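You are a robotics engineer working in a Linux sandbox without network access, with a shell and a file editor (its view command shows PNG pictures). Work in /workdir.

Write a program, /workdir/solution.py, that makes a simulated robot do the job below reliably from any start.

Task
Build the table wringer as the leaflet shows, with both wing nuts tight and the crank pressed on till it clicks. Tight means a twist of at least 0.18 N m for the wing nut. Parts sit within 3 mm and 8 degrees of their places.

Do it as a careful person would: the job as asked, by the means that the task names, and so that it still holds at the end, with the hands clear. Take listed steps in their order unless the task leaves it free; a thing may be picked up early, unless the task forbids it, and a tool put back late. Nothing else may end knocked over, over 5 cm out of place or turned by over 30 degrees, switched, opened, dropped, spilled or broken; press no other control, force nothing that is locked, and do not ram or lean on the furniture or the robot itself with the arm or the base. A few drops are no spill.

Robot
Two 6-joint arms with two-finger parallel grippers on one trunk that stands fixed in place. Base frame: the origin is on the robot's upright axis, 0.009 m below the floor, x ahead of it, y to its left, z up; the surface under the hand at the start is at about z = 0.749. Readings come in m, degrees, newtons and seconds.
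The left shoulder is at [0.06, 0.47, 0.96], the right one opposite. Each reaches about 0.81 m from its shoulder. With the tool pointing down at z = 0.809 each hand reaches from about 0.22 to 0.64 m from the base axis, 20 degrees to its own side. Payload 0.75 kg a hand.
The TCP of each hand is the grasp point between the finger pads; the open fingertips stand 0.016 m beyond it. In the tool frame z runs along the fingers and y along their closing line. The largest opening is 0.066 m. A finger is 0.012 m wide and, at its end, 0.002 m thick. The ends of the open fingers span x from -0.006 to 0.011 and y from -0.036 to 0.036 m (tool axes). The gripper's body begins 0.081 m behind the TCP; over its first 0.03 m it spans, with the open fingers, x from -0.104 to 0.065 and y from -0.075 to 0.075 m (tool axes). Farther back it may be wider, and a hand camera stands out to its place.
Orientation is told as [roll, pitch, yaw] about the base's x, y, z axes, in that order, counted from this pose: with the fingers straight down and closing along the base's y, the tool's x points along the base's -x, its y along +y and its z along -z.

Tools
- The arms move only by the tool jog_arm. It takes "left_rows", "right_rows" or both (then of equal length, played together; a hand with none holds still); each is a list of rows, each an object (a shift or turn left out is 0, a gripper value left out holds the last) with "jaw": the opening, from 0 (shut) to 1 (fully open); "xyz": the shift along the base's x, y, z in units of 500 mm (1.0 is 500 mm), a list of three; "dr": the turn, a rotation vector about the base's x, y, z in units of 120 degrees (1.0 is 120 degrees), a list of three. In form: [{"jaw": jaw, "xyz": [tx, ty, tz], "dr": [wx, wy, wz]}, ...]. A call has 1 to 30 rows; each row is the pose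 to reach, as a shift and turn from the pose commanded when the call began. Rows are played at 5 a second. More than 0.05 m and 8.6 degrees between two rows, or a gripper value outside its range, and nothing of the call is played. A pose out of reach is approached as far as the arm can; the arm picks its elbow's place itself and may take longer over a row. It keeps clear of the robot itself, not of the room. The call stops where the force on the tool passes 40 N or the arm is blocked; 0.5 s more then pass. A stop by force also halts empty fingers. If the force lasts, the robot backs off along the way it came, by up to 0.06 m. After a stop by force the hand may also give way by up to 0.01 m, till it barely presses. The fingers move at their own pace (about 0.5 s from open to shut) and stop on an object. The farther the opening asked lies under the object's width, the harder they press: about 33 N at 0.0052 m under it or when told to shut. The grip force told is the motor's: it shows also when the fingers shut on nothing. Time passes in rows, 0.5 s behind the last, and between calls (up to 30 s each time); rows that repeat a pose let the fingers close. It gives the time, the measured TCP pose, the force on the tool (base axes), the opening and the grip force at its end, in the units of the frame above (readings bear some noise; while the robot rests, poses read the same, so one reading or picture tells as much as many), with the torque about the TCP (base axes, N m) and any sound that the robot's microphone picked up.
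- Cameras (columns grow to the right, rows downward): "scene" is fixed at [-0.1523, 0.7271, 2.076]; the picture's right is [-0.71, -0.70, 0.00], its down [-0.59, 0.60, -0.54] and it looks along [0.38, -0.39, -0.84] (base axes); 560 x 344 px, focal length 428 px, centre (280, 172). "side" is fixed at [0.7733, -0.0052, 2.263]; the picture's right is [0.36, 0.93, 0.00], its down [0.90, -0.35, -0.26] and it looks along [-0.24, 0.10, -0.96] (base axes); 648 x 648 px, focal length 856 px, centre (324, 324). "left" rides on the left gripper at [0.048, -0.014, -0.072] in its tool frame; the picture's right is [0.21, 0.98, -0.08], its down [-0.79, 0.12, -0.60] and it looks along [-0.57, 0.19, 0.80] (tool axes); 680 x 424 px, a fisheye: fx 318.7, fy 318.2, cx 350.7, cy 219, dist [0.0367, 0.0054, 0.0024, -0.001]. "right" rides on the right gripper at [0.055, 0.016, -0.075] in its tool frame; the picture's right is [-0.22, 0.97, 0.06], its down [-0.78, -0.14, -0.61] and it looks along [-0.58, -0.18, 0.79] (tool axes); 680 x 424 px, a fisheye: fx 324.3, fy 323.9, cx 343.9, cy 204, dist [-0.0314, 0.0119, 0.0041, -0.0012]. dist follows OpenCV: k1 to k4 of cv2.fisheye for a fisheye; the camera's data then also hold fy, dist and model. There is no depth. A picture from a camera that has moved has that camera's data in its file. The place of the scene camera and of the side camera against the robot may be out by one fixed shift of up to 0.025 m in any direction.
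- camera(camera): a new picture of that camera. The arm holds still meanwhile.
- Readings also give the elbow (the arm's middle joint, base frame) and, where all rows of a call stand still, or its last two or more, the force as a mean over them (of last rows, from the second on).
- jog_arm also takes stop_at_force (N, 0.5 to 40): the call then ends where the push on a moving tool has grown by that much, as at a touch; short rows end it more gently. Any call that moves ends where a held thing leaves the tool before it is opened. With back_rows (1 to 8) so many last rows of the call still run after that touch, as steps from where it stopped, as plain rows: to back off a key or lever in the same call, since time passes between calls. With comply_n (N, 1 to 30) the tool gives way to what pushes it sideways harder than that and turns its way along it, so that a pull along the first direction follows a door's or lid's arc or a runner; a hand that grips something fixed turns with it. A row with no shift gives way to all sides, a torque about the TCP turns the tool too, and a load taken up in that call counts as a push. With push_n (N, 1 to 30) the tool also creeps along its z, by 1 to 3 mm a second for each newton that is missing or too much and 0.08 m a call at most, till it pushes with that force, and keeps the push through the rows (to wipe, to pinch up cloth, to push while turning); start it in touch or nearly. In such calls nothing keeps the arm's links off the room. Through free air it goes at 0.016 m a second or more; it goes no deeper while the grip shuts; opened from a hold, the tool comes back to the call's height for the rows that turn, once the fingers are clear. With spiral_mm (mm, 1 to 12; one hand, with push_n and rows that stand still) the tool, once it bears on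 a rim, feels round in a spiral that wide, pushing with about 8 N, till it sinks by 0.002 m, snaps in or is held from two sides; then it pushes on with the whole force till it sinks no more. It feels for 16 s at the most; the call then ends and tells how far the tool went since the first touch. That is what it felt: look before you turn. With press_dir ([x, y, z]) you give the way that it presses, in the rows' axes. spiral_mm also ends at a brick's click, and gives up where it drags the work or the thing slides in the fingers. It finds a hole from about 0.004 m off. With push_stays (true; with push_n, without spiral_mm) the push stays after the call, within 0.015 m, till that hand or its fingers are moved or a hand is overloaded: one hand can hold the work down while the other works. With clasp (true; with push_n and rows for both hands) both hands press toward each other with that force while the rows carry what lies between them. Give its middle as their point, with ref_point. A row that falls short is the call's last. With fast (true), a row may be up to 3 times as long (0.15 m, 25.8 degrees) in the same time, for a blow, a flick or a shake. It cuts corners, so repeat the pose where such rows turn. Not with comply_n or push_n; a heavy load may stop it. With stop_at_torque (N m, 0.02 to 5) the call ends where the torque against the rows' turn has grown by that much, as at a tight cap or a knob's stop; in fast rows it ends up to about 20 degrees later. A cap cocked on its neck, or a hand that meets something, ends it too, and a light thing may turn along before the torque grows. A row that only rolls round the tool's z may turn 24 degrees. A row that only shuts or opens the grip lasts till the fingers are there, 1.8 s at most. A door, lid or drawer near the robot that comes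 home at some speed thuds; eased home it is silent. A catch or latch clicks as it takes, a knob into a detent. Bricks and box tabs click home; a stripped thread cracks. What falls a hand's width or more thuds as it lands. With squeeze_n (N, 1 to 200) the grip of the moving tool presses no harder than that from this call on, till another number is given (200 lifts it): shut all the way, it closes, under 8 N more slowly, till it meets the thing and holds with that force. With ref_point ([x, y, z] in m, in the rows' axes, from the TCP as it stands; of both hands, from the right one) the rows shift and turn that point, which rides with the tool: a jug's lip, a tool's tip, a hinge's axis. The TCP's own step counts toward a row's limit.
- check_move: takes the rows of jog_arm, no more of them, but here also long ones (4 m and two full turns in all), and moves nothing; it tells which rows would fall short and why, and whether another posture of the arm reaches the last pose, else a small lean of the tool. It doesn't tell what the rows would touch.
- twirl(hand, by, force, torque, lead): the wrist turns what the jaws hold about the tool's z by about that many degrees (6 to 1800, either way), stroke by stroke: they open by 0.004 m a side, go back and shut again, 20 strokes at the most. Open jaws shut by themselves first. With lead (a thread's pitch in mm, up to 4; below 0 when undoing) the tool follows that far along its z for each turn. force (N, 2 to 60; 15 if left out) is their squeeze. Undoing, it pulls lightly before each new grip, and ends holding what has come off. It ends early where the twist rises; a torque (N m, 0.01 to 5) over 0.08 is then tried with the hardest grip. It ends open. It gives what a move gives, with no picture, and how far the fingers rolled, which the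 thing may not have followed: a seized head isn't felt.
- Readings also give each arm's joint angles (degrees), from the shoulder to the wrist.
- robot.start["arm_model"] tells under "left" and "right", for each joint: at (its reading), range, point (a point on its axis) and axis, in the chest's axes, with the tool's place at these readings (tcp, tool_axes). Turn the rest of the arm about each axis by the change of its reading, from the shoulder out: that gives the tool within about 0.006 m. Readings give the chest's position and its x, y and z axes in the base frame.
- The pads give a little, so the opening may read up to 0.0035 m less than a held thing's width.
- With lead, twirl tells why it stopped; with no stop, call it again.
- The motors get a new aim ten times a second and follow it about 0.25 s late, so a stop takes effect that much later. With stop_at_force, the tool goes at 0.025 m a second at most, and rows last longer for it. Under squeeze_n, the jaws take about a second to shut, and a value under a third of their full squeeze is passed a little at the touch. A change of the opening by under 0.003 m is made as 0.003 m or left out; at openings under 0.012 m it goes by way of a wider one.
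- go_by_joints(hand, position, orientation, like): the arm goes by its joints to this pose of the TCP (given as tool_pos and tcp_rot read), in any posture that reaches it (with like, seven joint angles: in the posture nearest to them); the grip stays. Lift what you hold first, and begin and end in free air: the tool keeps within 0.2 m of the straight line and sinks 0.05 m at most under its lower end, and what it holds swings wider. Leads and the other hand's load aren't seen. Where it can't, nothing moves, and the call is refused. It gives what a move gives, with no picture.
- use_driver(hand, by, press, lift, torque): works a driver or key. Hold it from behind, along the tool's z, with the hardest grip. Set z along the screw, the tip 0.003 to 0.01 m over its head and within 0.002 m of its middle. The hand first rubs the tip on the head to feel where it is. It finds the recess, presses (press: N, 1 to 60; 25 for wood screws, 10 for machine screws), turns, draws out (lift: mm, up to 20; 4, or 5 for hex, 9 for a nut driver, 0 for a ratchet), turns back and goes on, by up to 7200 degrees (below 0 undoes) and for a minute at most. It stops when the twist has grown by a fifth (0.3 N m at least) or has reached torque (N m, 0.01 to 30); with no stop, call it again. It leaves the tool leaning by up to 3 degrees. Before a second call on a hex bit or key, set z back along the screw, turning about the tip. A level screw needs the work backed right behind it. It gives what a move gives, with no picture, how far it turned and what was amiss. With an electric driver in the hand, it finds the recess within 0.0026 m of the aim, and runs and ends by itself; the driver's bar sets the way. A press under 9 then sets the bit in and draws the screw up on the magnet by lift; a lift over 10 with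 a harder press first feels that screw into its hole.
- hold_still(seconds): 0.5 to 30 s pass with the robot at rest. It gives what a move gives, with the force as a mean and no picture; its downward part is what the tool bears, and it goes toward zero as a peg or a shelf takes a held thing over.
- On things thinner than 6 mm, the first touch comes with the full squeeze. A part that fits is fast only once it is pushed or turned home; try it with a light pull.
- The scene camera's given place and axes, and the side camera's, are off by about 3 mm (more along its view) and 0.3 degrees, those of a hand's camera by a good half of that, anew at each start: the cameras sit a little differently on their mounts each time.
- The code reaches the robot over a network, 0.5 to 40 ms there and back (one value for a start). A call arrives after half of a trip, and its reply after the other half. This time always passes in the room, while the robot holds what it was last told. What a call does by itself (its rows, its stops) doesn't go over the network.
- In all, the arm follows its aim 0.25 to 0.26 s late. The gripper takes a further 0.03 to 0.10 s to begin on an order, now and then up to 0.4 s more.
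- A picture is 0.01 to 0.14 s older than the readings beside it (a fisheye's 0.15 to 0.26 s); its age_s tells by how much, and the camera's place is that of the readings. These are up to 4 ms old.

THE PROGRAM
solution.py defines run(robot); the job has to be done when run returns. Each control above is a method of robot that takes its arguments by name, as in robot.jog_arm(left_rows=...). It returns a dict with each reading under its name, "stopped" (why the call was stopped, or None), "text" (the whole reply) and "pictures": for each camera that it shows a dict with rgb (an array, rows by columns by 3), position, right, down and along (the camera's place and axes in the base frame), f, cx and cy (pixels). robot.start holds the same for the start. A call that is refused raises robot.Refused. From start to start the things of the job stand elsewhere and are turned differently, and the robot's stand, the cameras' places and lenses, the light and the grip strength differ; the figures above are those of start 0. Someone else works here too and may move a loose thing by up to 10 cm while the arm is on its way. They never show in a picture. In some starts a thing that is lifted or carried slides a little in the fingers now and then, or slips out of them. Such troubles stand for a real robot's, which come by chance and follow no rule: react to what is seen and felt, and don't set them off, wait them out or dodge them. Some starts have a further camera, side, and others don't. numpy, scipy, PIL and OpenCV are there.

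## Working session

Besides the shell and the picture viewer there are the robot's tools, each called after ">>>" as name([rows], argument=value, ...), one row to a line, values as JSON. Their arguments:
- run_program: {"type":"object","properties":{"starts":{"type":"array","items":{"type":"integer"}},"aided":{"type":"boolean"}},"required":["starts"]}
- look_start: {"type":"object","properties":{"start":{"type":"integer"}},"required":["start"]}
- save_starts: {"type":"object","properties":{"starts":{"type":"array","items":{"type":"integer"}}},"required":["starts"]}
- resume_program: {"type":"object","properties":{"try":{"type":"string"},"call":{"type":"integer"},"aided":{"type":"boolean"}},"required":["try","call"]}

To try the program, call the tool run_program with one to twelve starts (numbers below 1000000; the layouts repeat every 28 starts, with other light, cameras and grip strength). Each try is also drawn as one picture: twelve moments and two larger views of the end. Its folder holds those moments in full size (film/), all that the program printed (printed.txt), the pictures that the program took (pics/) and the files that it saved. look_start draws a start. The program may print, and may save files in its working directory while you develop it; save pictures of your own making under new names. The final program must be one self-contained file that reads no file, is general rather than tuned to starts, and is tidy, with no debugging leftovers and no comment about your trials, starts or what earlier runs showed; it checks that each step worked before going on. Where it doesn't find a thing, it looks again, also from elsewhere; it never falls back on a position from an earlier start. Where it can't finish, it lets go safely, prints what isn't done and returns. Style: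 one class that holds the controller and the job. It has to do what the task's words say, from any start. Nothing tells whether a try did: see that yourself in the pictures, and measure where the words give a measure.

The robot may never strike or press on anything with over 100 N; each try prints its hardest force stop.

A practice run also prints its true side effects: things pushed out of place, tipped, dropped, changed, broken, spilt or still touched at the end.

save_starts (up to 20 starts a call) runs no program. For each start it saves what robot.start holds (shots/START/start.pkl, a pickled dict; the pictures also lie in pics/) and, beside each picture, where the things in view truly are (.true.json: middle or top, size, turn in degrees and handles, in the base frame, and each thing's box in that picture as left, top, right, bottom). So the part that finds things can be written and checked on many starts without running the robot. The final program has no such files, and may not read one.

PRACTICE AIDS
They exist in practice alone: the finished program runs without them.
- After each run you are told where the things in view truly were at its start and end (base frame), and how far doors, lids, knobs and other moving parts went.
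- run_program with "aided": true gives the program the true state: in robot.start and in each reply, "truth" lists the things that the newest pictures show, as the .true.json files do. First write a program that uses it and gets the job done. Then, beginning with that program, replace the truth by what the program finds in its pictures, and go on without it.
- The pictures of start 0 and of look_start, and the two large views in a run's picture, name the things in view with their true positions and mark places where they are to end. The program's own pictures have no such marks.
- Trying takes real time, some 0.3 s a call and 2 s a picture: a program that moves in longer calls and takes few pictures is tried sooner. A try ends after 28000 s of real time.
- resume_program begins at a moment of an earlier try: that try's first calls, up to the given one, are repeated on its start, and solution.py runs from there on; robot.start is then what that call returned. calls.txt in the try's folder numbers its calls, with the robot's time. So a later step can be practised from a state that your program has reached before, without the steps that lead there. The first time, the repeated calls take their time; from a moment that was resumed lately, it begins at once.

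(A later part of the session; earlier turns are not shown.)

```bash
cd /workdir/dev && ./rs 1 0 056_start3/cran1 056_start12/cran1 056_start18/cran1 056_start5/cran1 056_start22/cran1 >/dev/null; cat > cq <<'E'
#!/bin/bash
for d in /workdir/runs/$1*; do echo "== ${d##*/}"; grep -E "LEG crank|feel (pressed|open|eased)|SEAT cr|SEAT grey|clamp|snap|prod [0-9-]|SETBACK|STOP|Error|DONE" $d/out.txt | awk '/LEG crank/{f=1} f' | sed -E 's/ +/ /g; s/\[ /[/g; s/^ ?([0-9]+) [0-9]+ /\1 /; s/ crank / /; s/ yaw.*//; s/cream/c/; s/grey/g/; s/(SEAT [cg] \[[-0-9.]+)[^]]*\] (\[[-0-9.]+).*/\1 \2/; s/(\[\S+ \S+ \S+) [^]]*\] T eng/\1] e/; s/ frame / /; s/\.( |$|\])/\1/g' | cut -c1-90 | tr '\n' ';' | cut -c1-${2:-2500}; echo; done
E
chmod +x cq; grep -E "LEG|SETBACK|pulled|down|lying pan|SEAT|panpath" ../runs/056_start16/out.txt | awk '$1<460' | tr -s ' ' | cut -c1-120
```

```text
 43 73 LEG brass left cost 6.7 at [448.4 -14.3 771.7] tilt 30 [566.5 603.2 747.5]
 56 99 down brass [ 2.9 0.2 4.5 -0.1 -0.9 0.7] 
 58 102 LEG bar left cost 203.6 at [559.3 369.4 755.8] tilt 20 [678.1 434.5 747.5]
 73 128 down bar [ 3.3 -1.3 5.6 -0.3 -1.2 0.3] 
 75 131 LEG pan left cost 9.3 at [473.5 205.2 758.3] tilt 14 [678.7 297. 747.5]
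 77 136 lying pan s39 w29 n232 [ 0.1 2.8 -3.6 0.1 -0.3 0.1] 
 79 138 lying pan s27 w27 n193 [-0.3 2.9 0.3 0.1 -0.2 -0.1] 
 89 151 down pan [-3.3 -1. -2.8 -0.1 0. -0.3] 
 120 190 pulled frame [-6.7 -5.2 0. 0. 0. -5.6] 
 120 190 LEG brass left cost 5.4 at [566.5 603.2 771.6] tilt 0 [395.1 184.7 747.5]
 127 208 SETBACK it has slipped out of the fingers [withdraw>follow>follow]
 135 216 LEG brass left cost 5.4 at [560. 617.4 772.2] tilt 0 [395.1 184.7 747.5]
 147 240 down brass [ 2.5 -0.9 1. -0.4 -0.4 0.5] 
 149 244 LEG wing left cost 9.6 at [602.2 446.3 755.8] tilt 30 [377. 259.1 749.8]
 162 265 down wing [-0.2 -1. -0.8 0.2 -0.2 -0.2] 
 164 268 LEG bar left cost 35.6 at [678.1 434.5 754.9] tilt 42 [390.6 526.4 747.5]
 176 288 down bar [ 4.2 0.2 0.2 -0.2 -0.7 0.3] 
 178 290 LEG pan left cost 11.2 at [678.7 297. 756.9] tilt 30 [682. 334.3 747.5]
 180 295 lying pan s48 w48 n194 [-7.5 3.5 -2. -0.1 0. 0.1] 
 182 297 lying pan s51 w25 n132 [ 0.2 0.2 -0.1 0.1 -0.1 0. ] 
 191 308 down pan [ 1.9 0. -0.5 0. -0.2 0. ] 
 218 342 pulled frame [ -4.1 -230.9 0. 0. 0. -3.5] 
 241 378 SETBACK it has slipped out of the fingers [push>follow>follow]
 243 380 LEG wing left cost 6.5 at [377. 259.1 758.9] tilt 0 [628.8 503. 747.6]
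 258 406 down wing [ 1.1 -2. -0.3 -0.2 -0.4 -0.2] 
 260 410 LEG bar left cost 10.6 at [390.6 526.4 754.9] tilt 0 [552.9 626.2 747.5]
 273 431 down bar [ 1.6 -0.2 -0.2 -0.2 -0.2 -0. ] 
 297 462 SETBACK it has slipped out of the fingers [push>follow>follow]
 299 464 LEG brass left cost 6.3 at [395.1 184.7 771.6] tilt 15 [346.8 212.7 747.5]
 314 490 down brass [ 0.5 0.5 -0.4 0.1 0. 0.2] 
 316 493 LEG bar left cost 8.0 at [552.9 626.2 754.9] tilt 15 [503. 626.2 747.5]
 329 519 down bar [ 2.3 3.4 -0.7 0.2 -0.4 0. ] 
 362 557 pulled frame [-0.4 2.6 0. 0. 0. -3.7] 
 374 574 LEG pan left cost 1.4 at [682. 334.3 756.9] tilt 15 seat
 376 581 lying pan s47 w37 n226 [ 1.1 -0.9 -2.2 -0.1 -0.4 -0. ] 
 378 582 lying pan s49 w40 n159 [ 0.3 -1.3 -0.2 0. -0.1 -0.1] 
 389 599 panpath pan [-7.5 -3.2 17.1 -3.5 1.7 0. ] 
 390 601 panpath pan [-8. -3.5 7.9 -3.7 1.9 0. ] 
 391 602 panpath pan [-8.1 4. 8.6 -3.5 1.8 -0.5] 
 392 604 panpath pan [10. 3.1 8.6 -3.5 1.2 -0.2] 
 393 606 panpath pan [ 8.8 3.8 4.4 0.7 -0.1 -0.8] 
 394 607 panpath pan [ 5.5 3.2 4.4 0.9 -0.2 -0.7] 
 398 612 SEAT pan [ 5.6 -0.1 1.4 2. -0.7 -1.2] [4.5 3.4 7.2] tilt 0 yaw 97.0 z [0.762, 0.78]
 400 618 SEAT pan [ 2.3 2.4 1.5 -0.2 0.3 -2.6] [4.5 3.4 7.2] tilt 0 yaw 97.0 z [0.762, 0.78]
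 400 618 LEG pan left cost 0.1 at [444.8 422.7 765.4] tilt 0 seat
 402 623 lying pan s17 w11 n155 [-0.6 5.5 0.1 0. 0.1 0.8] 
 404 625 lying pan s14 w15 n136 [-0.7 -0.1 0.3 -0. 0. 1.2] 
 404 625 SETBACK it is not where it was [advance>grasp>see_lying]
 458 694 SETBACK it is nowhere to be seen [fit_part>next_leg>search_again]
```

>>> resume_program(try="056_start3", call=858, aided=true)

```text
start 3: the program ran to its end; ended at 1734 s after 199 calls; force stops 4, the hardest at 56 N; side effects: none; picture: runs/060_start3/film.png
truly, at the start (base frame, m): green wringer frame middle [0.597, 0.199, 0.856], turned -176.0 degrees; white drip pan middle [0.471, 0.496, 0.755], turned -5.0 degrees; wooden bearing block middle [0.538, -0.102, 0.756], turned 109.0 degrees; wooden bearing block middle [0.282, 0.401, 0.756], turned 38.0 degrees; brass pressure block middle [0.568, -0.025, 0.77], turned -171.0 degrees; brass pressure block middle [0.433, 0.052, 0.77], turned -112.0 degrees; red rubber buffer middle [0.332, -0.26, 0.756], turned 152.0 degrees; red rubber buffer middle [0.504, 0.019, 0.756], turned -168.0 degrees; cream drive roller middle [0.328, 0.163, 0.773], turned -178.0 degrees; grey top roller middle [0.26, 0.179, 0.773], turned -2.0 degrees; green top bar middle [0.489, 0.691, 0.753], turned 173.0 degrees; wing nut middle [0.209, 0.553, 0.753], turned 139.0 degrees; wing nut middle [0.4, -0.257, 0.753], turned 48.0 degrees; green wringer crank middle [0.377, -0.129, 0.759], turned -25.0 degrees; wooden roller rest middle [0.287, 0.175, 0.76], turned -88.0 degrees; wringer leaflet middle [0.734, -0.199, 0.876], turned -89.0 degrees
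truly, at the end (base frame, m): green wringer frame middle [0.447, 0.393, 0.856], turned 134.0 degrees; white drip pan middle [0.45, 0.393, 0.764], turned 134.0 degrees; wooden bearing block middle [0.548, 0.288, 0.82], turned 134.0 degrees; wooden bearing block middle [0.347, 0.498, 0.82], turned -46.0 degrees; brass pressure block middle [0.347, 0.496, 0.903], turned 134.0 degrees; brass pressure block middle [0.548, 0.287, 0.903], turned 134.0 degrees; red rubber buffer middle [0.346, 0.495, 0.927], turned 13.0 degrees; red rubber buffer middle [0.547, 0.287, 0.927], turned -107.0 degrees; cream drive roller middle [0.438, 0.402, 0.833], turned -136.0 degrees; grey top roller middle [0.447, 0.395, 0.876], turned 44.0 degrees; green top bar middle [0.446, 0.393, 0.947], turned 134.0 degrees; wing nut middle [0.532, 0.272, 0.965], turned -42.0 degrees; wing nut middle [0.33, 0.481, 0.965], turned -152.0 degrees; green wringer crank middle [0.296, 0.549, 0.804], turned -134.0 degrees
```

```bash
cd /workdir/dev && ./cq 060
```

```text
== 060_start3
858 LEG right cost 19.8 at [378.3 -124.5 761.6] tilt 0 [292.5 -100.6 762.4];874 LEG left cost 14.6 at [260.4 -55.5 760.7] tilt 39 seat;906 feel open [3.8 3.1 -0.7] e 15.2 yz [4.2 -29.3] tilt 93 c -3.0 g -1.4;908 feel open [4.9 3.4 -2.3] e 16.6 yz [2.8 -30.3] tilt 95 c -3.0 g -1.4;910 feel open [5.8 4.6 -3.4] e 16.6 yz [1.4 -31.3] tilt 95 c -3.0 g -1.4;912 feel eased [-1.1 -2.7 1.2] e 16.6 yz [1.4 -31.3] tilt 95 c -3.0 g -1.4;916 SEAT [3.9 -1.8 -0.5 -0 3.8 1.8] [3.5 1.4 -2.3] tilt 95;918 SEAT [4.6 -2 0.4 -0 4 2 ] [3.5 1.4 -2.3] tilt 95;937 prod 9.5 [1.7 -2.6 0.8] e 21.5 yz [-2.2 -29.3] tilt 91 c -4.4 g -2.8;944 clamp at [0.1 -0.1 -0.8] e 21.5 yz [-2.2 -29.3] tilt 91 c -4.4 g -2.8;945 clamp at [-1.5 -0.9 0.2] e 20.8 yz [-1.5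 -29.3] tilt 91 c -4.4 g -2.8;946 clamp at [-1 -1 1.5] e 20.8 yz [-1.5 -29.3] tilt 91 c -4.4 g -2.8;948 TEXT heard: snap;948 clamp shut 61.2 [-4 1 1.2] e 22.9 yz [-2.3 -28.3] tilt 90 c -5.8 g -3.5;954 SEAT c [-7.3 [-5.8;956 SEAT c [-7 [-5.8;958 SEAT g [-5.3 [-4.2;960 SEAT g [-5.5 [-4.2;977 prod 6.3 [0.8 -7.9 2.6] e 22.2 yz [-1.5 -27.3] tilt 90 c 1.3 g 3.5;980 SEAT c [0.6 [1.3;982 SEAT c [2.5 [1.3;984 SEAT g [1.2 [3.5;986 SEAT g [5 [3.5;1000 prod 3.9 [0.5 -2.8 1.9] e 22.9 yz [-1.5 -27.3] tilt 90 c 0.6 g 2.1;1005 SEAT c [1.2 [0.6;1007 SEAT c [-0.3 [0.6;1009 SEAT g [-0.1 [2.1;1011 SEAT g [3.2 [2.1;1022 prod 1.6 [0.3 -0.6 1.7] e 22.9 yz [-1.5 -27.3] tilt 90 c 0.6 g 2.1;1027 SEAT c [1.7 [0.6;1029 SEAT c [1.8 [0.6;1031 SEAT g [0 [2.1;1033 SEAT g [3.1 [2.1;1047 prod 2.5 [0.5 -0.1 0.8] e 23.0 yz [-0.8 -27.3] tilt 90 c -0.1 g 1.4;1050 SEAT c [-0.7 [-0.1;1052 SEAT c [0.7 [-0.1;1054 SEAT g [0.5 [1.4;1056 SEAT g [0.4 [1.4;1056 DONE;
```

```bash
cd /workdir/dev && for d in ../runs/05[456]*; do echo -n "${d##*/}: "; grep -E "panpath|SEAT pan" $d/out.txt | sed -E 's/ +/ /g; s/\[ /[/g; s/.*panpath pan \[(\S+ \S+ \S+).*/\1/; s/.*SEAT pan \[(\S+ \S+ \S+ \S+ \S+)[^]]*\] (\[[^]]*\]).*/S \1 \2/' | awk '/^S/{s=$0;next} {n++; if(n%6>=3||n%6==0) printf "%s|",$0} END{print s}' | cut -c1-200; done; ./tl 056_start16 388 404
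```

```text
054_start10: 
054_start12: 
054_start15: -8. 0.1 8.5|0.5 0.1 6.3|1.5 -0.2 2.2|1.3 -0.2 2.2|-8.5 -2.3 8.3|1.7 -2.4 7.9|1.7 -2.3 2.5|1.5 -2.1 2.1|S 1.3 2. -3.8 -0. 0.2 [2.1 -0.8 1.1]
054_start16: 
054_start2: 
054_start28: -9.8 -1.9 8.6|1.9 -2.5 6.6|2.2 -2.5 3.3|1.8 -2.4 3.2|S 2.5 -1. 0.6 -1. -0.5 [1.6 -1.2 1.1]
054_start33: -9.5 -1.2 6.5|-1.4 -1.1 6.3|-1.3 -1. 1.9|-1.3 1.5 2.5|S 1.1 1.2 0.1 -0.1 -0.1 [1.2 1.9 0.1]
054_start35: -10.7 0.6 8.|1.7 -0.2 7.6|1.7 -0.6 1.7|1.4 -1.2 1.7|S 1.8 -1.4 0.2 -0.1 0.3 [1.3 -0.6 1.1]
054_start37: 
054_start7: -8.8 1.8 5.5|6.1 1.8 5.1|7.8 1.5 0.2|5.1 -0.7 0.4|S -0.8 -1.5 0.2 0.6 0.1 [-1.6 -1.6 1.1]
055_start10: -8. 0.9 6.3|1.9 1. 7.1|2.1 0.9 -0.4|0.3 0. -0.8|S 0.3 0. -0.3 -0.5 -0.6 [0.4 0.9 0.9]
055_start12: -9.4 -0.2 7.7|-3.2 -0.3 8.8|-2.9 -0.1 1.9|-3.4 -1.4 1.9|S 1.1 0.5 -0.4 -0.7 0. [1. -0. 0.1]
055_start15: -7.9 -1.8 5.5|2.5 -2. 5.7|2.6 -2.3 0.2|1.8 -1.5 0.2|S 1.3 -1.5 0.8 -0.3 0.6 [1.4 -0.2 1.1]
055_start16: -9.4 0.7 7.7|3.1 0.5 7.1|3. 0.8 2.|2.8 0.7 1.4|S 2. -0.2 -1.3 0.2 0.8 [1.2 1.9 1.2]
055_start33: -7.8 0.4 6.6|-1.8 0.3 5.7|-1.8 0.7 1.|-1.8 0.6 0.6|S 1.3 1.2 0.2 -0.5 -0.1 [1. 1.7 0.1]
055_start37: -8.6 1.3 8.2|-2.1 1. 8.|-2.2 1.6 1.5|-2.3 1.5 0.9|S 1.4 1.5 0.6 -0.4 -0.2 [1.6 1.6 0.9]
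055_start7: -8.9 0.7 7.3|0.6 1.4 7.7|1. -0.6 2.9|0.7 -1.1 2.6|-9.1 1. 5.4|0.8 1. 6.4|1.6 1. -0.6|1. 0.2 0.2|S 1.7 0. -0.2 0.9 0.1 [1.3 -0.6 1. ]
056_start12: -8.5 -0.3 9.4|-3.5 -0.2 10.5|-3. -0.6 2.7|-3.2 -1.2 2.5|S 1.1 0.5 -0.1 -0.2 -0.1 [1.9 1.1 0.1]
056_start16: -8.1 4. 8.6|10. 3.1 8.6|8.8 3.8 4.4|5.5 3.2 4.4|S 2.3 2.4 1.5 -0.2 0.3 [4.5 3.4 7.2]
056_start18: -7.7 2.3 12.5|8.9 -0.1 9.4|9.2 1.9 6.|6.2 3. 5.6|-9.3 -0.1 10.5|1.8 -0.6 8.3|1.9 -0.2 5.|1.8 2.4 4.7|S 2.2 2. -0.5 1.1 0.2 [1.8 1.3 0.9]
056_start22: -9.1 -1.5 8.3|-0.2 -1.6 8.3|-0.4 0.9 2.3|-0.3 1.1 2.3|S 1.5 1.3 -0.3 -0.5 0. [1.8 1.4 1.2]
056_start3: -9.9 -1.4 9.2|1.7 -1.6 7.5|1.6 -1.5 2.3|-1.5 -1.3 3.3|S -1.6 -1.5 0.8 -0.5 0.4 [-1.4 -1.4 1.9]
056_start5: -9.4 1.3 7.|0.5 0.8 6.9|0.4 1.5 2.9|0.3 1.4 2.6|S 2.2 0.8 -0.2 -0.7 -0.8 [1.8 1.3 0.1]
056_start9: -8.4 3. 11.2|-2. 2.6 8.5|-1.9 3.4 4.6|-2. 3.2 4.2|S 1.3 1.9 0.3 0.4 -0.9 [1.2 0.8 0.9]
```

```bash
cd /workdir/dev && f(){ echo "== $1"; ./lo 056_start$1 $2 $3 | grep -v "checkpoint find\|^Stopped\|^The" | sed 's/^ *\([0-9]*\) [0-9]* /\1 /; s/jog_arm stopped//' | cut -c1-${4:-110}; }; f 3 476 512; f 18 314 347; f 18 438 450; ./tl 056_start3 480 488
```

```text
== 3
476 frame frame s56 w53 n144 [0.1 -1 0.4 0 0.1 0.2] 
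476 seated bar s59 w54 n180 [-0.3 1.1 -1.2 -0.9 0.5 -0.3] 
476 SEAT bar [1.2 0.4 0.2 0.1 -0.1 0.1] [1.4 1.4 1.8] tilt 0 yaw 134.0 z [0.939, 0.954]
476 == checkpoint wing1 cpu 124
476 LEG wing left cost 2.7 at [208.2 557.7 756 ] tilt 40 odd
478 lying wing s31 w29 n70 [1 0.9 -1.6 1.7 2.8 2.5] 
480 lying wing s32 w31 n90 [-0.4 0 -0.7 2 -0.2 -1.3] 
482 STOP  in row 4 (left hand): the force on the tool passed its limit at 48 N (the readings are from after th
482 SETBACK the fingers ran into something [fit_part>advance>grasp]
484 LEG wing left cost 2.7 at [208.7 558.5 755.9] tilt 40 odd
487 lying wing s29 w29 n74 [0.3 -0.1 -1 -0.1 1.7 0.6] 
489 lying wing s33 w33 n76 [-0.1 -0.2 -0.7 0.6 -0.2 -0.4] 
490 STOP  in row 4 (left hand): the force on the tool passed its limit at 54 N (the readings are from after th
490 SETBACK the fingers ran into something [fit_part>advance>grasp]
492 LEG wing right cost 9.1 at [402.9 -253.1 756 ] tilt 31 [371.9 84.4 749.7]
496 lying wing s31 w30 n63 [2.4 1.7 -1.5 0.1 -1.7 1.1] 
498 lying wing s33 w31 n80 [-0.3 -0.4 -0.7 5.3 4.4 -1.3] 
501 grasp wing [1.4 -0.1 1.5 0 -0.5 -0.1] 
503 SETBACK it is not held as it should be [fit_part>advance>check_load]
508 down wing [1.4 -0.3 -0.8 0.1 -0.5 -0.2] 
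510 LEG wing right cost 8.0 at [381.8 -260.9 756 ] tilt 43 [287 -35.8 748.7]
512 lying wing s37 w33 n97 [2.6 -1.6 -1.4 -5.1 -1.7 49.7] 
512 SETBACK it has moved [fit_part>advance>grasp]
== 18
314 frame frame s47 w43 n446 [-1.4 0.9 -1.2 0.2 0 -0.1] 
314 seated beari s37 w19 n48 [0.3 0.4 0.1 -1 0.1 0.2] 
314 SEAT beari [-0.4 0.3 0 0.3 -1.5 0.2] [-0.5 0.3 0.1] tilt 0 yaw 81.0 z [0.805, 0.827]
314 == checkpoint crea1 cpu 174
314 LEG cream left cost 0.2 at [338.3 320.8 765.6] tilt 16 seat
316 lying cream s53 w25 n120 [-2.6 3 -1.1 -1.6 0.5 -3.5] 
318 lying cream s52 w16 n110 [-0.2 0.3 0.3 -0.3 0.1 0.1] 
319 grasp cream [0.2 0.3 -0.6 0.1 0.2 0.4] 
322 load cream s43 w22 n83 [-0.3 0 -0.7 0 -0.1 0.1] dw -0.7
324 load cream s37 w20 n82 [-0.1 0 0 0 0.2 0 ] dw -0.7
324 frame frame s54 w50 n70 [-0.4 0.5 -0.5 0.1 -0.1 -0.1] 
324 lineup cream [-1.6 -2.2 8.3 0 0.9 -0.1] 
326 load cream s40 w20 n79 [-0.1 -0.1 0 -0.1 -1.1 -0.1] dw -0.6
326 frame frame s42 w41 n135 [-0.3 0.3 -0.3 0.2 -0.1 -0.1] 
326 lineup cream [-2 -0.2 -1.4 0 -1.2 0.2] 
327 lower 89 cream [-1.8 1.3 10.6 0.8 -0.5 0 ] 
329 load cream s30 w16 n84 [-0.2 -0.2 -0.4 -0.2 -8 -0.1] dw -0.6
329 frame frame s44 w44 n111 [-0.4 0.4 -0.2 0.1 -0.1 0 ] 
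329 lineup cream [-0.5 0.5 -3.7 0 -7.7 -0.1] 
331 load cream s41 w16 n80 [-0.1 -0.2 -0.5 -0.2 -0.2 -0.1] dw -0.6
331 frame frame s43 w44 n109 [-0.6 -0.4 -0.9 0.2 0.1 -0.2] 
331 lineup cream [-2.4 -0.6 0.1 0 -0.6 0.5] 
334 load cream s38 w16 n85 [-0.1 0.4 0.9 0.4 -0.6 0.3] dw -0.6
334 frame frame s42 w43 n112 [-0.8 -0.4 -0.8 0.1 0.1 -0.2] 
334 lineup cream [-2.3 0.6 -0.5 0 -1 -0.2] 
335 lower 89 cream [-1.9 2 11.9 1 -0.2 -0.1] 
337 load cream s42 w24 n68 [0 -0.1 0 0 -8.1 0.2] dw -0.6
337 frame frame s40 w39 n96 [-0.8 0.1 -0.4 0.1 0.1 -0.1] 
337 lineup cream [1.8 -1.1 -4 0 -8 -0.1] 
340 load cream s43 w24 n58 [0 0 0.1 0 -0.1 0 ] dw -0.6
340 frame frame s45 w45 n106 [-0.5 0.4 -0.5 0.1 0.1 -0.1] 
340 lineup cream [1.9 0.2 1 0 -0.7 -0.6] 
343 load cream s43 w24 n74 [0 0 0.1 0 0 0 ] dw -0.6
343 frame frame s45 w45 n104 [-0.9 0.1 -0.5 0.1 0.1 -0.1] 
343 lineup cream [1.7 0.4 1.2 0 -0.5 -0.7] 
344 lower 89 cream [0.1 -0.5 1.3 0.7 -0.3 0.3] 
345 STOP  in row 8 (left hand): the force on the tool passed its limit at 59 N (the readings are from after th
345 lower -1 cream [-1 0.4 65 2.1 0 0.9] 
347 load cream s24 w25 n60 [-8.4 -0.7 1.1 -0.5 -10.3 1.5] dw -0.6
347 frame frame s37 w35 n86 [-0.6 -0.2 -0.1 0 0.1 -0.1] 
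347 lineup cream [6.8 -1.8 -14.2 0 -10 -1.5] 
== 18
439 load grey s48 w26 n79 [0.1 0.2 -0.8 0.1 0.2 -0.1] dw -0.5
441 load grey s58 w29 n86 [-0.5 -0.2 2.3 -0.1 0.1 0 ] dw -0.6
441 frame frame s58 w46 n79 [0 -0.1 -0.5 -0.1 0 0.2] 
441 lineup grey [-1 -6 4.7 0 0.1 0 ] 
444 load grey s56 w29 n83 [0.1 0 -0.1 0 0.1 0 ] dw -0.6
444 frame frame s46 w41 n120 [1.8 0 -0.3 0 0 0.8] 
444 lineup grey [0.8 0.4 0.7 0 0 -0.6] 
445 lower 47 grey [0 -0.2 0.8 0 0 -0.1] 
446 STOP  in row 6 (left hand): the force on the tool passed its limit at 47 N (the readings are from after th
446 lower -1 grey [0.7 -4.2 15.1 -0.7 0.1 -1.2] 
448 load grey s62 w37 n73 [0 0.2 -5.8 0.1 7.2 0.1] dw -1.4
448 frame frame s59 w46 n86 [0.6 0.6 0.1 -0.1 -0.2 0.1] 
448 lineup grey [-3.3 4 9.4 0 -7.3 1.1] [ WARN:0@0.012] global loadsave.cpp:275 findDecoder imread_('/workdir/runs/056_start3/v0488.jpg'): can't open/read file: check file path/integrity
Traceback (most recent call last):
  File "/workdir/dev/./tl", line 8, in <module>
    im=np.vstack([np.hstack(ims[i:i+c]) for i in range(0,len(ims),c)]); s=min(1,1300/im.shape[1])
                  ~~~~~~~~~^^^^^^^^^^^^
ValueError: all the input arrays must have same number of dimensions, but the array at index 0 has 3 dimension(s) and the array at index 1 has 1 dimension(s)
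```

View /tmp/t.jpg

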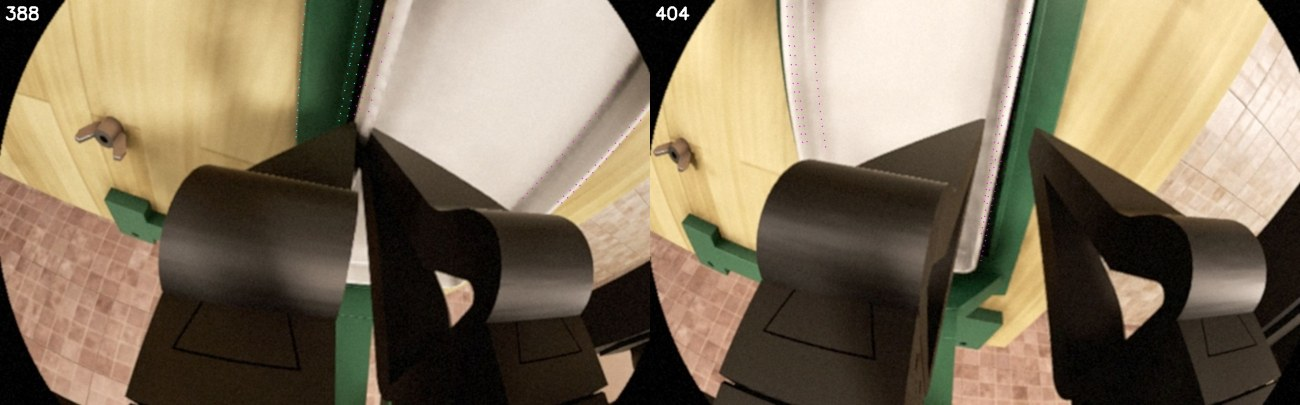

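```bash
cd /workdir; wc -l src/* ; wc -c src/*; ls dev | head -80; ls runs | tail -20
```

```text
   144 src/a_geom.py
   144 src/b_shape.py
   228 src/c_parts.py
   132 src/d_arm.py
   246 src/e_see.py
   222 src/f_find.py
   347 src/f_plan.py
    91 src/f_tow.py
   184 src/g_move.py
   310 src/h_look.py
    79 src/i_plan.py
   323 src/j_handle.py
   204 src/k_fasten.py
    77 src/l_job.py
     4 src/m_run.py
  2735 total
  4114 src/a_geom.py
  7261 src/b_shape.py
 10928 src/c_parts.py
  6409 src/d_arm.py
 12446 src/e_see.py
 12342 src/f_find.py
 17923 src/f_plan.py
  5407 src/f_tow.py
 10103 src/g_move.py
 18182 src/h_look.py
  4707 src/i_plan.py
 18358 src/j_handle.py
 12298 src/k_fasten.py
  3278 src/l_job.py
    48 src/m_run.py
143804 total
a.png
b.png
base0.py
bel
c1.py
c2.py
c3.py
c4.py
c5.py
c6.py
c7.py
c8.py
c9.py
cal.py
cq
cr
ct.py
e1.py
e2.py
e3.py
e4.py
ed.py
exp.txt
fs.py
fs2.py
fs3.py
harness.py
ids
kin.py
lg
lib.py
lo
m1.py
m2.py
m3.py
mk
moves.txt
n1.py
nz
o0.txt
o1.txt
obs18.pkl
off18.pkl
p1.py
p2.py
p7.py
p8.py
p9.py
pall
par
plan_view.py
pv
q16.py
q17.py
replay.py
rs
sb
sl.py
sl2.py
t1.py
t10.py
t11.py
t12.py
t13.py
t14.py
t15.py
t16.py
t17.py
t18.py
t2.py
t20.py
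t21.py
t3.py
t4.py
t5.py
t6.py
t7.py
t8.py
t9.py
tl
054_start37
054_start7
055_start10
055_start12
055_start15
055_start16
055_start33
055_start37
055_start7
056_start12
056_start16
056_start18
056_start22
056_start3
056_start5
056_start9
057_start12
058_start12
059_start12
060_start3
```

```bash
cd /workdir; cat src/l_job.py src/m_run.py src/j_handle.py
```

```text
    # ------------------------------------------------------------ the job

    def persist(self, step, *args, tries=20):
        """Repeats a step until it tells that it is done, getting over setbacks on the way."""
        why = "it takes too many attempts"
        for _ in range(tries):
            try:
                if self.frame_astray:
                    self.find_frame_again()
                if step(*args):
                    return
            except (Setback, self.robot.Refused) as setback:
                why = str(setback)
                self.trace("setback", None, None, why)
                self.recover()
        raise Setback(why)

    def clear_away(self, thing):
        leg = self.next_leg(thing)
        if leg.stop is None or norm((leg.stop - thing.pose)[:3, 3]) > 0.012:
            self.advance(thing, leg)
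        return leg.lifts

    def draw_frame_near(self):
        """Slides the frame towards where the left hand can work on it upright, clearing its way."""
        pulls = self.next_pulls()[1]
        self.swept = [self.frame.pose, *(pose for pull in pulls for pose in pull.poses)]
        for thing in self.in_the_way():
            with suppress(Setback):
                self.persist(self.clear_away, thing, tries=4)
        self.swept = []
        if pulls:
            self.pull_frame(pulls[0])
            self.trace("pulled", None, self.frame, gap(self.frame.pose, pulls[0].poses[-1]))
        return not pulls

    def check_seat(self, thing):
        error = self.seat_error(thing)
        for _ in range(4):
            if "roller" in thing.kind.name and abs(error[0]) > 1.3 * MM and error[2] < 3 * MM:
                self.slide_roller(thing, -error[0])
                error = self.seat_error(thing)
        return sits(thing.kind, error)

    def fit_part(self, name, end):
        """Takes a part one step on; tells whether it is then fast in its place."""
        thing = min((thing for thing in self.named(name) if not thing.seated),
                    key=lambda thing: (not thing.placed, thing.failures // 2))
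        thing.end, thing.failures = end, thing.failures + 1
        if not thing.placed:
            self.advance(thing, self.next_leg(thing))
        if thing.placed:
            finish = {"wing nut": self.tighten, "crank": self.press_crank}.get(name, self.check_seat)
            thing.placed = thing.seated = finish(thing)
        thing.failures -= 1
        return thing.seated

    def build(self):
        steps = [("finding the parts", self.map_table), ("placing the frame", self.draw_frame_near),
                 ("measuring the frame", self.study_frame)]
        kinds = make_kinds(1.0)
        steps += [(name, self.fit_part, name, end) for name in STAGES for end in SIDES[:kinds[name].count]]
        try:
            while steps:
                self.trace("step", None, None, steps[0])
                self.persist(*steps[0][1:])
                steps.pop(0)
            print("The wringer is built.")
        except Setback as setback:
            print(f"Stopped at {steps[0][0]}: {setback}. Not done:", ", ".join(step[0] for step in steps))
        with suppress(Setback):
            self.persist(self.park, tries=3)

    def park(self):
        self.take_turn(None)
        return True


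def run(robot):
    WringerJob(robot).build()

    # ------------------------------------------------------------ handling

    def set_jaws(self, arm, opening, squeeze=200):
        rows = [{"jaw": float(np.clip(opening / OPEN, 0, 1))}] * (2 if squeeze == 200 else 5)
        self.note(self.robot.jog_arm(**{arm.name + "_rows": rows}, squeeze_n=squeeze))
        if self.reply["stopped"]:
            self.lose_step(arm)

    def withdraw(self, arm, back=0.0, up=0.0):
        """Draws the tool back and up, as far as the arm reaches."""
        away = way_off(arm, arm.tool, self.ground(arm.load))
        goal = raised(arm, solve(arm, shift(*away * back) @ arm.tool), up or 1e-6)
        self.follow(arm, paced(arm.name, np.linspace(arm.aim, goal, 9), 0.02))

    def grasp(self, leg, thing):
        arm, grip, planned = leg.arm, leg.twin @ leg.grip.pose, thing.pose
        wide = min(leg.grip.opening + 0.02, OPEN) if thing.kind.small else OPEN
        away = way_off(arm, thing.pose @ grip, self.ground(thing))
        self.travel(arm, shift(*away * 0.07) @ thing.pose @ grip, wide)
        self.see_lying(self.look(arm), thing, True)
        if norm(gap(thing.pose @ grip, planned @ grip) / [0.02, 0.02, 0.02, 0.3, 0.3, 0.3]) > 1:
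            raise Setback("it has moved")
        self.line(arm, shift(*away * 0.032) @ thing.pose @ grip, pace=0.02, opening=leg.grip.opening)
        self.see_lying(self.look(arm), thing, False)
        self.settle(arm, shift(*away * 0.032) @ thing.pose @ grip, 3, 1)
        if self.line(arm, thing.pose @ grip, pace=0.015, free=False):
            raise Setback("the fingers ran into something")
        error = gap(thing.pose @ grip, arm.tool)[:3]
        if norm(error * [1, 1, 0.7]) > 1.3 * MM:
            self.line(arm, shift(*np.clip(0.8 * error, -2 * MM, 2 * MM)) @ thing.pose @ grip, free=False)
        self.trace("grasp", None, thing, gap(arm.tool, thing.pose @ grip))
        self.set_jaws(arm, 0, 20 if thing.kind.name == "buffer" else 200)
        arm.load, arm.grip = thing, leg.grip
        aside = (inv(arm.tool) @ thing.pose @ grip)[:3, 3] * [1, 0, 1]
        arm.hold = shift(*aside) @ inv(leg.grip.pose)

    def check_load(self, arm):
        """Makes sure that the part is still held, and gives the view that shows how."""
        self.trace("width", None, arm.load, [arm.width - arm.grip.width, 0, 0, 0, 0, 0])
        if not -0.008 < arm.width - arm.grip.width < 0.005:
            raise Setback("it is not held as it should be")
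        view = self.look(arm)
        self.see_load(arm, view)
        return view

    def release(self, arm):
        self.set_jaws(arm, max(arm.grip.opening, arm.width + 0.008))
        arm.load = None
        self.withdraw(arm, back=0.04)

    def put_down(self, arm, pose, settled, checked=True):
        self.travel(arm, shift(z=0.025) @ pose @ inv(arm.hold))
        if checked:
            self.check_load(arm)
        self.settle(arm, shift(z=0.012) @ pose @ inv(arm.hold), 2, 1)
        self.line(arm, shift(z=-0.002) @ pose @ inv(arm.hold), pace=0.008, free=False)
        if gap(arm.tool @ arm.hold, pose)[2] > 0.002:
            self.line(arm, shift(z=-0.005) @ pose @ inv(arm.hold), free=False)
        self.trace("down", None, arm.load, gap(arm.tool @ arm.hold, pose))
        way = gap(settled, pose)[:2]
        if norm(way) > 0.05:   # where it is too heavy to carry, it is slid
            self.line(arm, shift(*way, 0.002) @ pose @ inv(arm.hold), pace=0.012, free=False)
            self.push(arm, shift(*gap(arm.tool @ arm.hold, pose)[:2], -0.002) @ pose @ inv(arm.hold), np.zeros(3))
            settled = shift(*gap(arm.tool @ arm.hold, settled)[:2]) @ settled
            self.trace("slid", None, arm.load, gap(arm.tool @ arm.hold, shift(*way) @ pose))
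        arm.load.pose, arm.load.grudges = settled, 0
        self.release(arm)

    def set_aside(self, arm):
        """Puts the load down at a handy place, however it is held."""
        thing = arm.load
        stops, ground = self.stops_for(thing, 4), self.ground(thing)
        poses = stops.poses[:, None] @ thing.kind.twins
        places = poses[..., :2, 3]
        costs = (effort(arm, shift(z=0.003) @ poses @ inv(arm.hold), arm.width + 0.01, ground) + stops.costs[:, None]
                 + 5 * norm(places - arm.tool[:2, 3]) + 30 * np.maximum(norm(places - SHOULDER[arm.name][:2]) - 0.48, 0)
                 + 4 * (1 - poses[..., 2, :3] @ (arm.tool @ arm.hold)[2, :3]))
        if np.isinf(costs.min(initial=np.inf)):
            raise Setback("there is no room to put it down")
        i, j = np.unravel_index(costs.argmin(), costs.shape)
        self.put_down(arm, poses[i, j], stops.poses[stops.settles[i]], False)

    def let_down(self, arm):
        """Lowers the load onto whatever lies below it, and lets go."""
        thing = arm.load
        thing.pose = arm.tool @ arm.hold
        room = headroom(self.ground(thing), apply(thing.pose, sketch(thing.kind.form)))[0]
        with suppress(Setback):
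            self.line(arm, shift(z=-max(room, MM)) @ arm.tool, pace=0.008, free=False)
        self.lose(thing)
        self.release(arm)

    def recover(self):
        """Frees the working hand after a setback: a part that is still held is put down."""
        arm = self.busy
        for rid_of in (self.back_out, self.set_aside, self.set_aside, self.let_down) if arm else ():
            with suppress(Setback, self.robot.Refused):
                if arm.load and self.note(self.robot.hold_still(seconds=0.5)) and arm.width < 1.2 * MM:
                    self.write_off(arm)
                if not arm.load:
                    self.set_jaws(arm, arm.width + 0.008)
                    return self.withdraw(arm, back=0.04)
                rid_of(arm)
                if not arm.load:
                    return

    def way_left(self, arm):
        """How far the load is from its seat, if it is in line with it; else infinity."""
        name = arm.load.kind.name
        offset = gap(inv(self.frame.pose) @ arm.tool @ arm.hold, seat_of(name, arm.load.end, self.scale))[:3]
        along, *across = np.roll(offset, int(name != "crank"))
        return along if norm(np.array(across)) < 0.02 and along > -0.03 else np.inf

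    def back_out(self, arm):
        """Draws a load that is partly in its place straight out; a nut is left on its stud."""
        thing, left = arm.load, self.way_left(arm)
        lined_up, entry, _ = np.array(STAGES[thing.kind.name]) * self.scale * MM
        if thing.kind.name == "wing nut" and left < entry - 0.003:
            self.write_off(arm)
            self.release(arm)
        elif left < lined_up:
            way_out = self.frame.pose @ short_of(thing.kind.name, inv(self.frame.pose), lined_up - left + 0.005)
            self.line(arm, way_out @ arm.tool, pace=0.01, free=False)

    def write_off(self, arm):
        """The load has left the fingers; over its seat, it may have dropped into place."""
        thing, left = arm.load, self.way_left(arm)
        name, thing.pose, arm.load = thing.kind.name, arm.tool @ arm.hold, None
        if left < STAGES[name][0] * self.scale * MM + 0.02:
            left = {"wing nut": THREAD, "crank": left}.get(name, 0)
            thing.pose = self.frame.pose @ short_of(name, seat_of(name, thing.end, self.scale), left)
            thing.placed = True
        else:
            self.lose(thing)

    def line_up(self, arm, place):
        """Brings the load to a place given in the frame's axes; gives the frame's pose as seen."""
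        kind = arm.load.kind
        weights = (0.35, 1.5, 1.5) if kind.name == "crank" else (1, 1, 0.35)
        for last in (False, False, True):
            base = self.see_frame(self.check_load(arm))
            error = misfit(kind.name, inv(base) @ arm.tool @ arm.hold, place)
            self.trace("lineup", None, arm.load, error)
            if last or norm(error * [*weights, 0.04, 0.04, kind.form.radius + 0.02]) < 2.5 * MM:
                return base
            self.settle(arm, base @ place @ inv(arm.hold), 0.7 if kind.name == "crank" else 1.5, 2)

    def lower(self, arm, base, seat, *heights, pace=0.006):
        """Lowers the load to some heights over its seat; tells by how much it fell short."""
        self.line(arm, *(base @ shift(z=z) @ seat @ inv(arm.hold) for z in heights), pace=pace, free=False)
        error = gap(inv(base) @ arm.tool @ arm.hold, shift(z=heights[-1]) @ seat)
        self.trace("lower %.0f" % (heights[-1] * 1e3), None, arm.load, error)
        return error[2]

    def insert(self, arm, seat):
        """Lowers the load into the frame, trying a little to each side if it lands on top."""
        thing = arm.load
        lined_up, entry, let_go = np.array(STAGES[thing.kind.name]) * self.scale * MM
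        self.travel(arm, self.frame.pose @ shift(z=lined_up + 0.012) @ seat @ inv(arm.hold))
        for aside in SIDESTEPS:
            aim = shift(*aside) @ seat
            base = self.line_up(arm, shift(z=lined_up) @ aim)
            if (self.lower(arm, base, aim, entry + 0.003, max(entry - 0.009, let_go)) < 0.005
                    and self.lower(arm, base, seat, let_go - 0.001, pace=0.012) < 0.006):
                return self.leave_at(arm, self.frame.pose @ seat)
            self.line(arm, base @ shift(z=lined_up) @ seat @ inv(arm.hold), pace=0.015)
        raise Setback("it does not go in")

    def slip_pan_in(self, arm, seat):
        """Dips a corner of the pan into its pocket, slides it against the rim and levels the pan."""
        side = np.sign((seat @ inv(arm.hold))[1, 3])
        self.travel(arm, self.frame.pose @ shift(z=0.03) @ seat @ inv(arm.hold))
        base = self.line_up(arm, shift(z=0.018) @ seat)
        for x, y, z, tip, along, aside in PAN_PATH:
            pose = base @ shift(x * MM, side * y * MM, z * MM) @ rx(-4 * side * tip) @ ry(1.7 * tip) @ seat
            self.push(arm, pose @ inv(arm.hold), base[:3, :2] @ [along, side * aside], 4)
            self.trace("panpath", None, arm.load, gap(inv(base) @ arm.tool @ arm.hold, seat))
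        self.leave_at(arm, self.frame.pose @ seat)

    def leave_at(self, arm, pose):
        arm.load.pose, arm.load.placed = pose, True
        self.release(arm)

    def seat_error(self, thing):
        """How far a part is seen to lie from its seat, in the frame's axes."""
        kind, base, others = thing.kind, self.frame.pose, self.bodies(thing)
        seat, turns = seat_of(kind.name, thing.end, self.scale), HANGS if kind.name == "crank" else [SAME]
        ends = 0 if kind.small or kind.name == "crank" else 0.1
        slack = SEAT_SLACK.get(kind.name, (2.5 if kind.small else 4, 1.5, 2.5, 1.5, 1.5, 1.5))
        views, telling, finds = [], [], []

        def about(pose):
            return expect(kind.form, pose, slack, base, pose[:3, 3])

        for end in 2 * SIDES:
            spot = apply(base @ seat, [end * ends, 0, kind.form.centre[2]])
            view = self.inspect(spot, 0.14 if kind.small else 0.17, [thing], views, ["left"])
            view.pose = base @ inv(self.see_frame(view)) @ view.pose
            views.append(view)
            found = max((track(view, about(pose), others, 300 + 900 // len(turns))
                         for pose in thing.pose @ turns), key=lambda found: found.score)
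            self.trace("seated", view, thing, found)
            if found.score > (0.13 if thing.seated else 0.2) and found.count > 30 and found.weakest > 0.1:
                telling, finds = [*telling, view], [*finds, found]
                found = max((fit(telling, about(found.pose), others) for found in finds),
                            key=lambda found: found.score + found.weakest)
                pose = nearest_twin(kind, found.pose, base @ seat)
                error = misfit(kind.name, inv(base) @ pose, seat)
                self.trace("SEAT", None, thing, error)
                if len(finds) > 1 or not ends and sits(kind, error):
                    thing.pose = pose
                    return error
        if not thing.seated:
            self.lose(thing)
        raise Setback("it is not seen at its seat")

    def slide_roller(self, roller, by):
        """Lifts a roller a little and moves it along its axis."""
        seats, efforts = self.seatings(roller, self.frame.pose)
        a, g, t = np.unravel_index(efforts.argmin(), efforts.shape)
        leg = Record(arm=self.arms[HANDS[a]], grip=roller.kind.grips[g], twin=roller.kind.twins[t])
        self.grasp(leg, roller)
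        arm, start = leg.arm, leg.arm.tool
        along = shift(*self.frame.pose[:3, 0] * by)
        self.line(arm, shift(z=0.008) @ start, shift(z=0.008) @ along @ start, pace=0.006)
        self.settle(arm, shift(z=0.004) @ along @ start, 1, 3)
        self.line(arm, shift(z=-0.002) @ along @ start, pace=0.006, free=False)
        roller.pose = along @ roller.pose
        self.release(arm)

    def advance(self, thing, leg):
        """Carries a part over one leg of its way."""
        self.trace("leg", None, thing, leg)
        arm = leg.arm
        thing.grudges = thing.grudges + np.array([[[1.5 * (arm is other and leg.grip is grip)] for grip in thing.kind.grips]
                                                  for other in self.arms.values()])
        self.grasp(leg, thing)
        if not leg.lifts:
            self.line(arm, leg.stop @ inv(arm.hold), pace=0.012, free=False)
            thing.pose = level(arm.tool @ arm.hold, self.table)
            return self.release(arm)
        gripped = arm.joints
        self.withdraw(arm, up=0.045)
        if arm.joints[1] - arm.aim[1] > 3 and payload(gripped) < 1.5 * thing.kind.weight:
            thing.kind.weight = max(1.1 * thing.kind.weight, payload(gripped))
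            self.follow(arm, np.linspace(arm.aim, gripped, 5), free=False)
            self.release(arm)
            raise Setback("it is too heavy at that reach")
        if leg.grip.width is None:
            if arm.width < 1.2 * MM:
                raise Setback("the fingers missed it")
            return self.set_aside(arm)
        self.check_load(arm)
        if leg.stop is not None:
            return self.put_down(arm, leg.stop, leg.settled)
        seats, efforts = self.seatings(thing, self.frame.pose)
        ways_in = {"pan": self.slip_pan_in, "wing nut": self.start_nut, "crank": self.slip_crank_on}
        ways_in.get(thing.kind.name, self.insert)(arm, seats[efforts[leg.choice].argmin()])

    def pull_frame(self, pull):
        """Takes the frame by a post and slides it along, as far as the fingers keep their hold."""
        arm, frame = self.arms["left"], self.frame
        grips = rz(90 - 90 * pull.end) @ np.array([grip.pose for grip in frame.kind.grips])
        opening, poses = frame.kind.grips[0].opening, np.array([frame.pose, *pull.poses[3::3]])
        costs = (effort(arm, poses[:, None] @ grips, opening, self.ground(frame), 0).max(0)
                 + np.minimum(effort(arm, frame.pose @ grips, OPEN, self.ground(), 0.06), 20))
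        grip = grips[costs.argmin()]
        self.travel(arm, frame.pose @ grip @ shift(z=-0.1), opening + 0.01)
        seen = self.see_frame(self.look(arm), 5, 2)
        self.line(arm, seen @ grip @ shift(z=-0.08), pace=0.02)
        if self.line(arm, seen @ grip, pace=0.025):
            raise Setback("the fingers ran into something")
        self.settle(arm, seen @ grip, 2, 1)
        self.set_jaws(arm, 0)
        frame.pose = level(seen, self.table)
        try:
            self.tow(arm, pull.poses[-1])
        finally:
            self.push(arm, arm.tool, np.zeros(3), 4)
            self.set_jaws(arm, opening + 0.015)
            self.withdraw(arm, back=0.1)
        frame.pose = level(self.see_frame(self.look(arm), 8, 3), self.table)

    def tow(self, arm, end_pose):
        """Draws the held post ever harder towards its goal, swaying it where it is hard to move."""
        frame, grip = self.frame, inv(self.frame.pose) @ arm.tool
        post = (grip @ TIP)[:3, 3]
        start, goal = apply(frame.pose, post)[:2], apply(end_pose, post)[:2]
        way = unit(goal - start)
        force, sway, stops = 7 * way, 0.0, 0
        for step in range(12 + int(norm(goal - start) / 0.005)):
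            here = apply(frame.pose, post)[:2]
            left, walked = (goal - here) @ way, norm((post - (grip @ TIP)[:3, 3]) * [1, 1, 0.7])
            if left < 0.005 or stops > 5 or walked > 0.007 or arm.width < 0.01:
                return
            target = goal - way * max(left - 0.025, 0)
            tool = towed(frame.pose, post, here[None] + 0.008 * way, self.scale, 1)[0, 0] @ grip
            tool[:2, 3] += target - (tool @ TIP)[:2, 3]
            levers, outward = levers_of(arm.name, solve(arm, tool)), unit(here - SHOULDER[arm.name][:2])
            lift = np.clip(payload(arm.joints) - 0.7, 0, 9.5 * self.scale ** 3)
            stopped = bool(self.push(arm, tool, [*(force + SIDES[step % 2] * sway * outward), lift]))
            frame.pose = towed(frame.pose, post, (arm.tool @ TIP)[None, :2, 3], self.scale, 1)[0, 0]
            if step % 3 == 2:
                seen = self.see_frame(self.look(arm), 4, 4)
                frame.pose, post = level(seen, self.table), (inv(seen) @ arm.tool @ TIP)[:3, 3]
            lag = np.append(target - (arm.tool @ TIP)[:2, 3], 0)
            more = 0.7 * np.linalg.solve(levers.T / STIFFNESS @ levers, lag)[:2]
            self.trace("pull %.0f F%s sw%.0f l%.0f w%.0f walk%s" % (left * 1e3, force, sway, lift, arm.width * 1e3, 1e3 * (post - (grip @ TIP)[:3, 3])), None, frame, gap(arm.tool, tool))
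            force += more * min(1, 6 / norm(more))
            force *= min(1, 26 / norm(force)) * (1 - 0.25 * stopped)
            labouring = abs(arm.aim[0] - arm.joints[0]) > 4.5 and lag[:2] @ way > 0.6 * min(left, 0.025)
            sway, stops = np.clip(sway + (5 if labouring and not stopped else -4), 0, 26), stops + stopped

    def study_frame(self):
        """Looks at the frame from all round, to calibrate the left arm where it will work."""
        views, anchor = [], self.frame.pose.copy()
        for end in 3 * SIDES:
            spot = apply(anchor, np.array([end * CHEEK, 0, 130]) * self.scale * MM)
            views.append(self.inspect(spot, 0.2, [self.frame], views[-2::-2], ["left"]))
            self.sightings += self.sight(views[-1], self.see_frame(views[-1], 5, 2), anchor)
        self.recalibrate()
        return True
```

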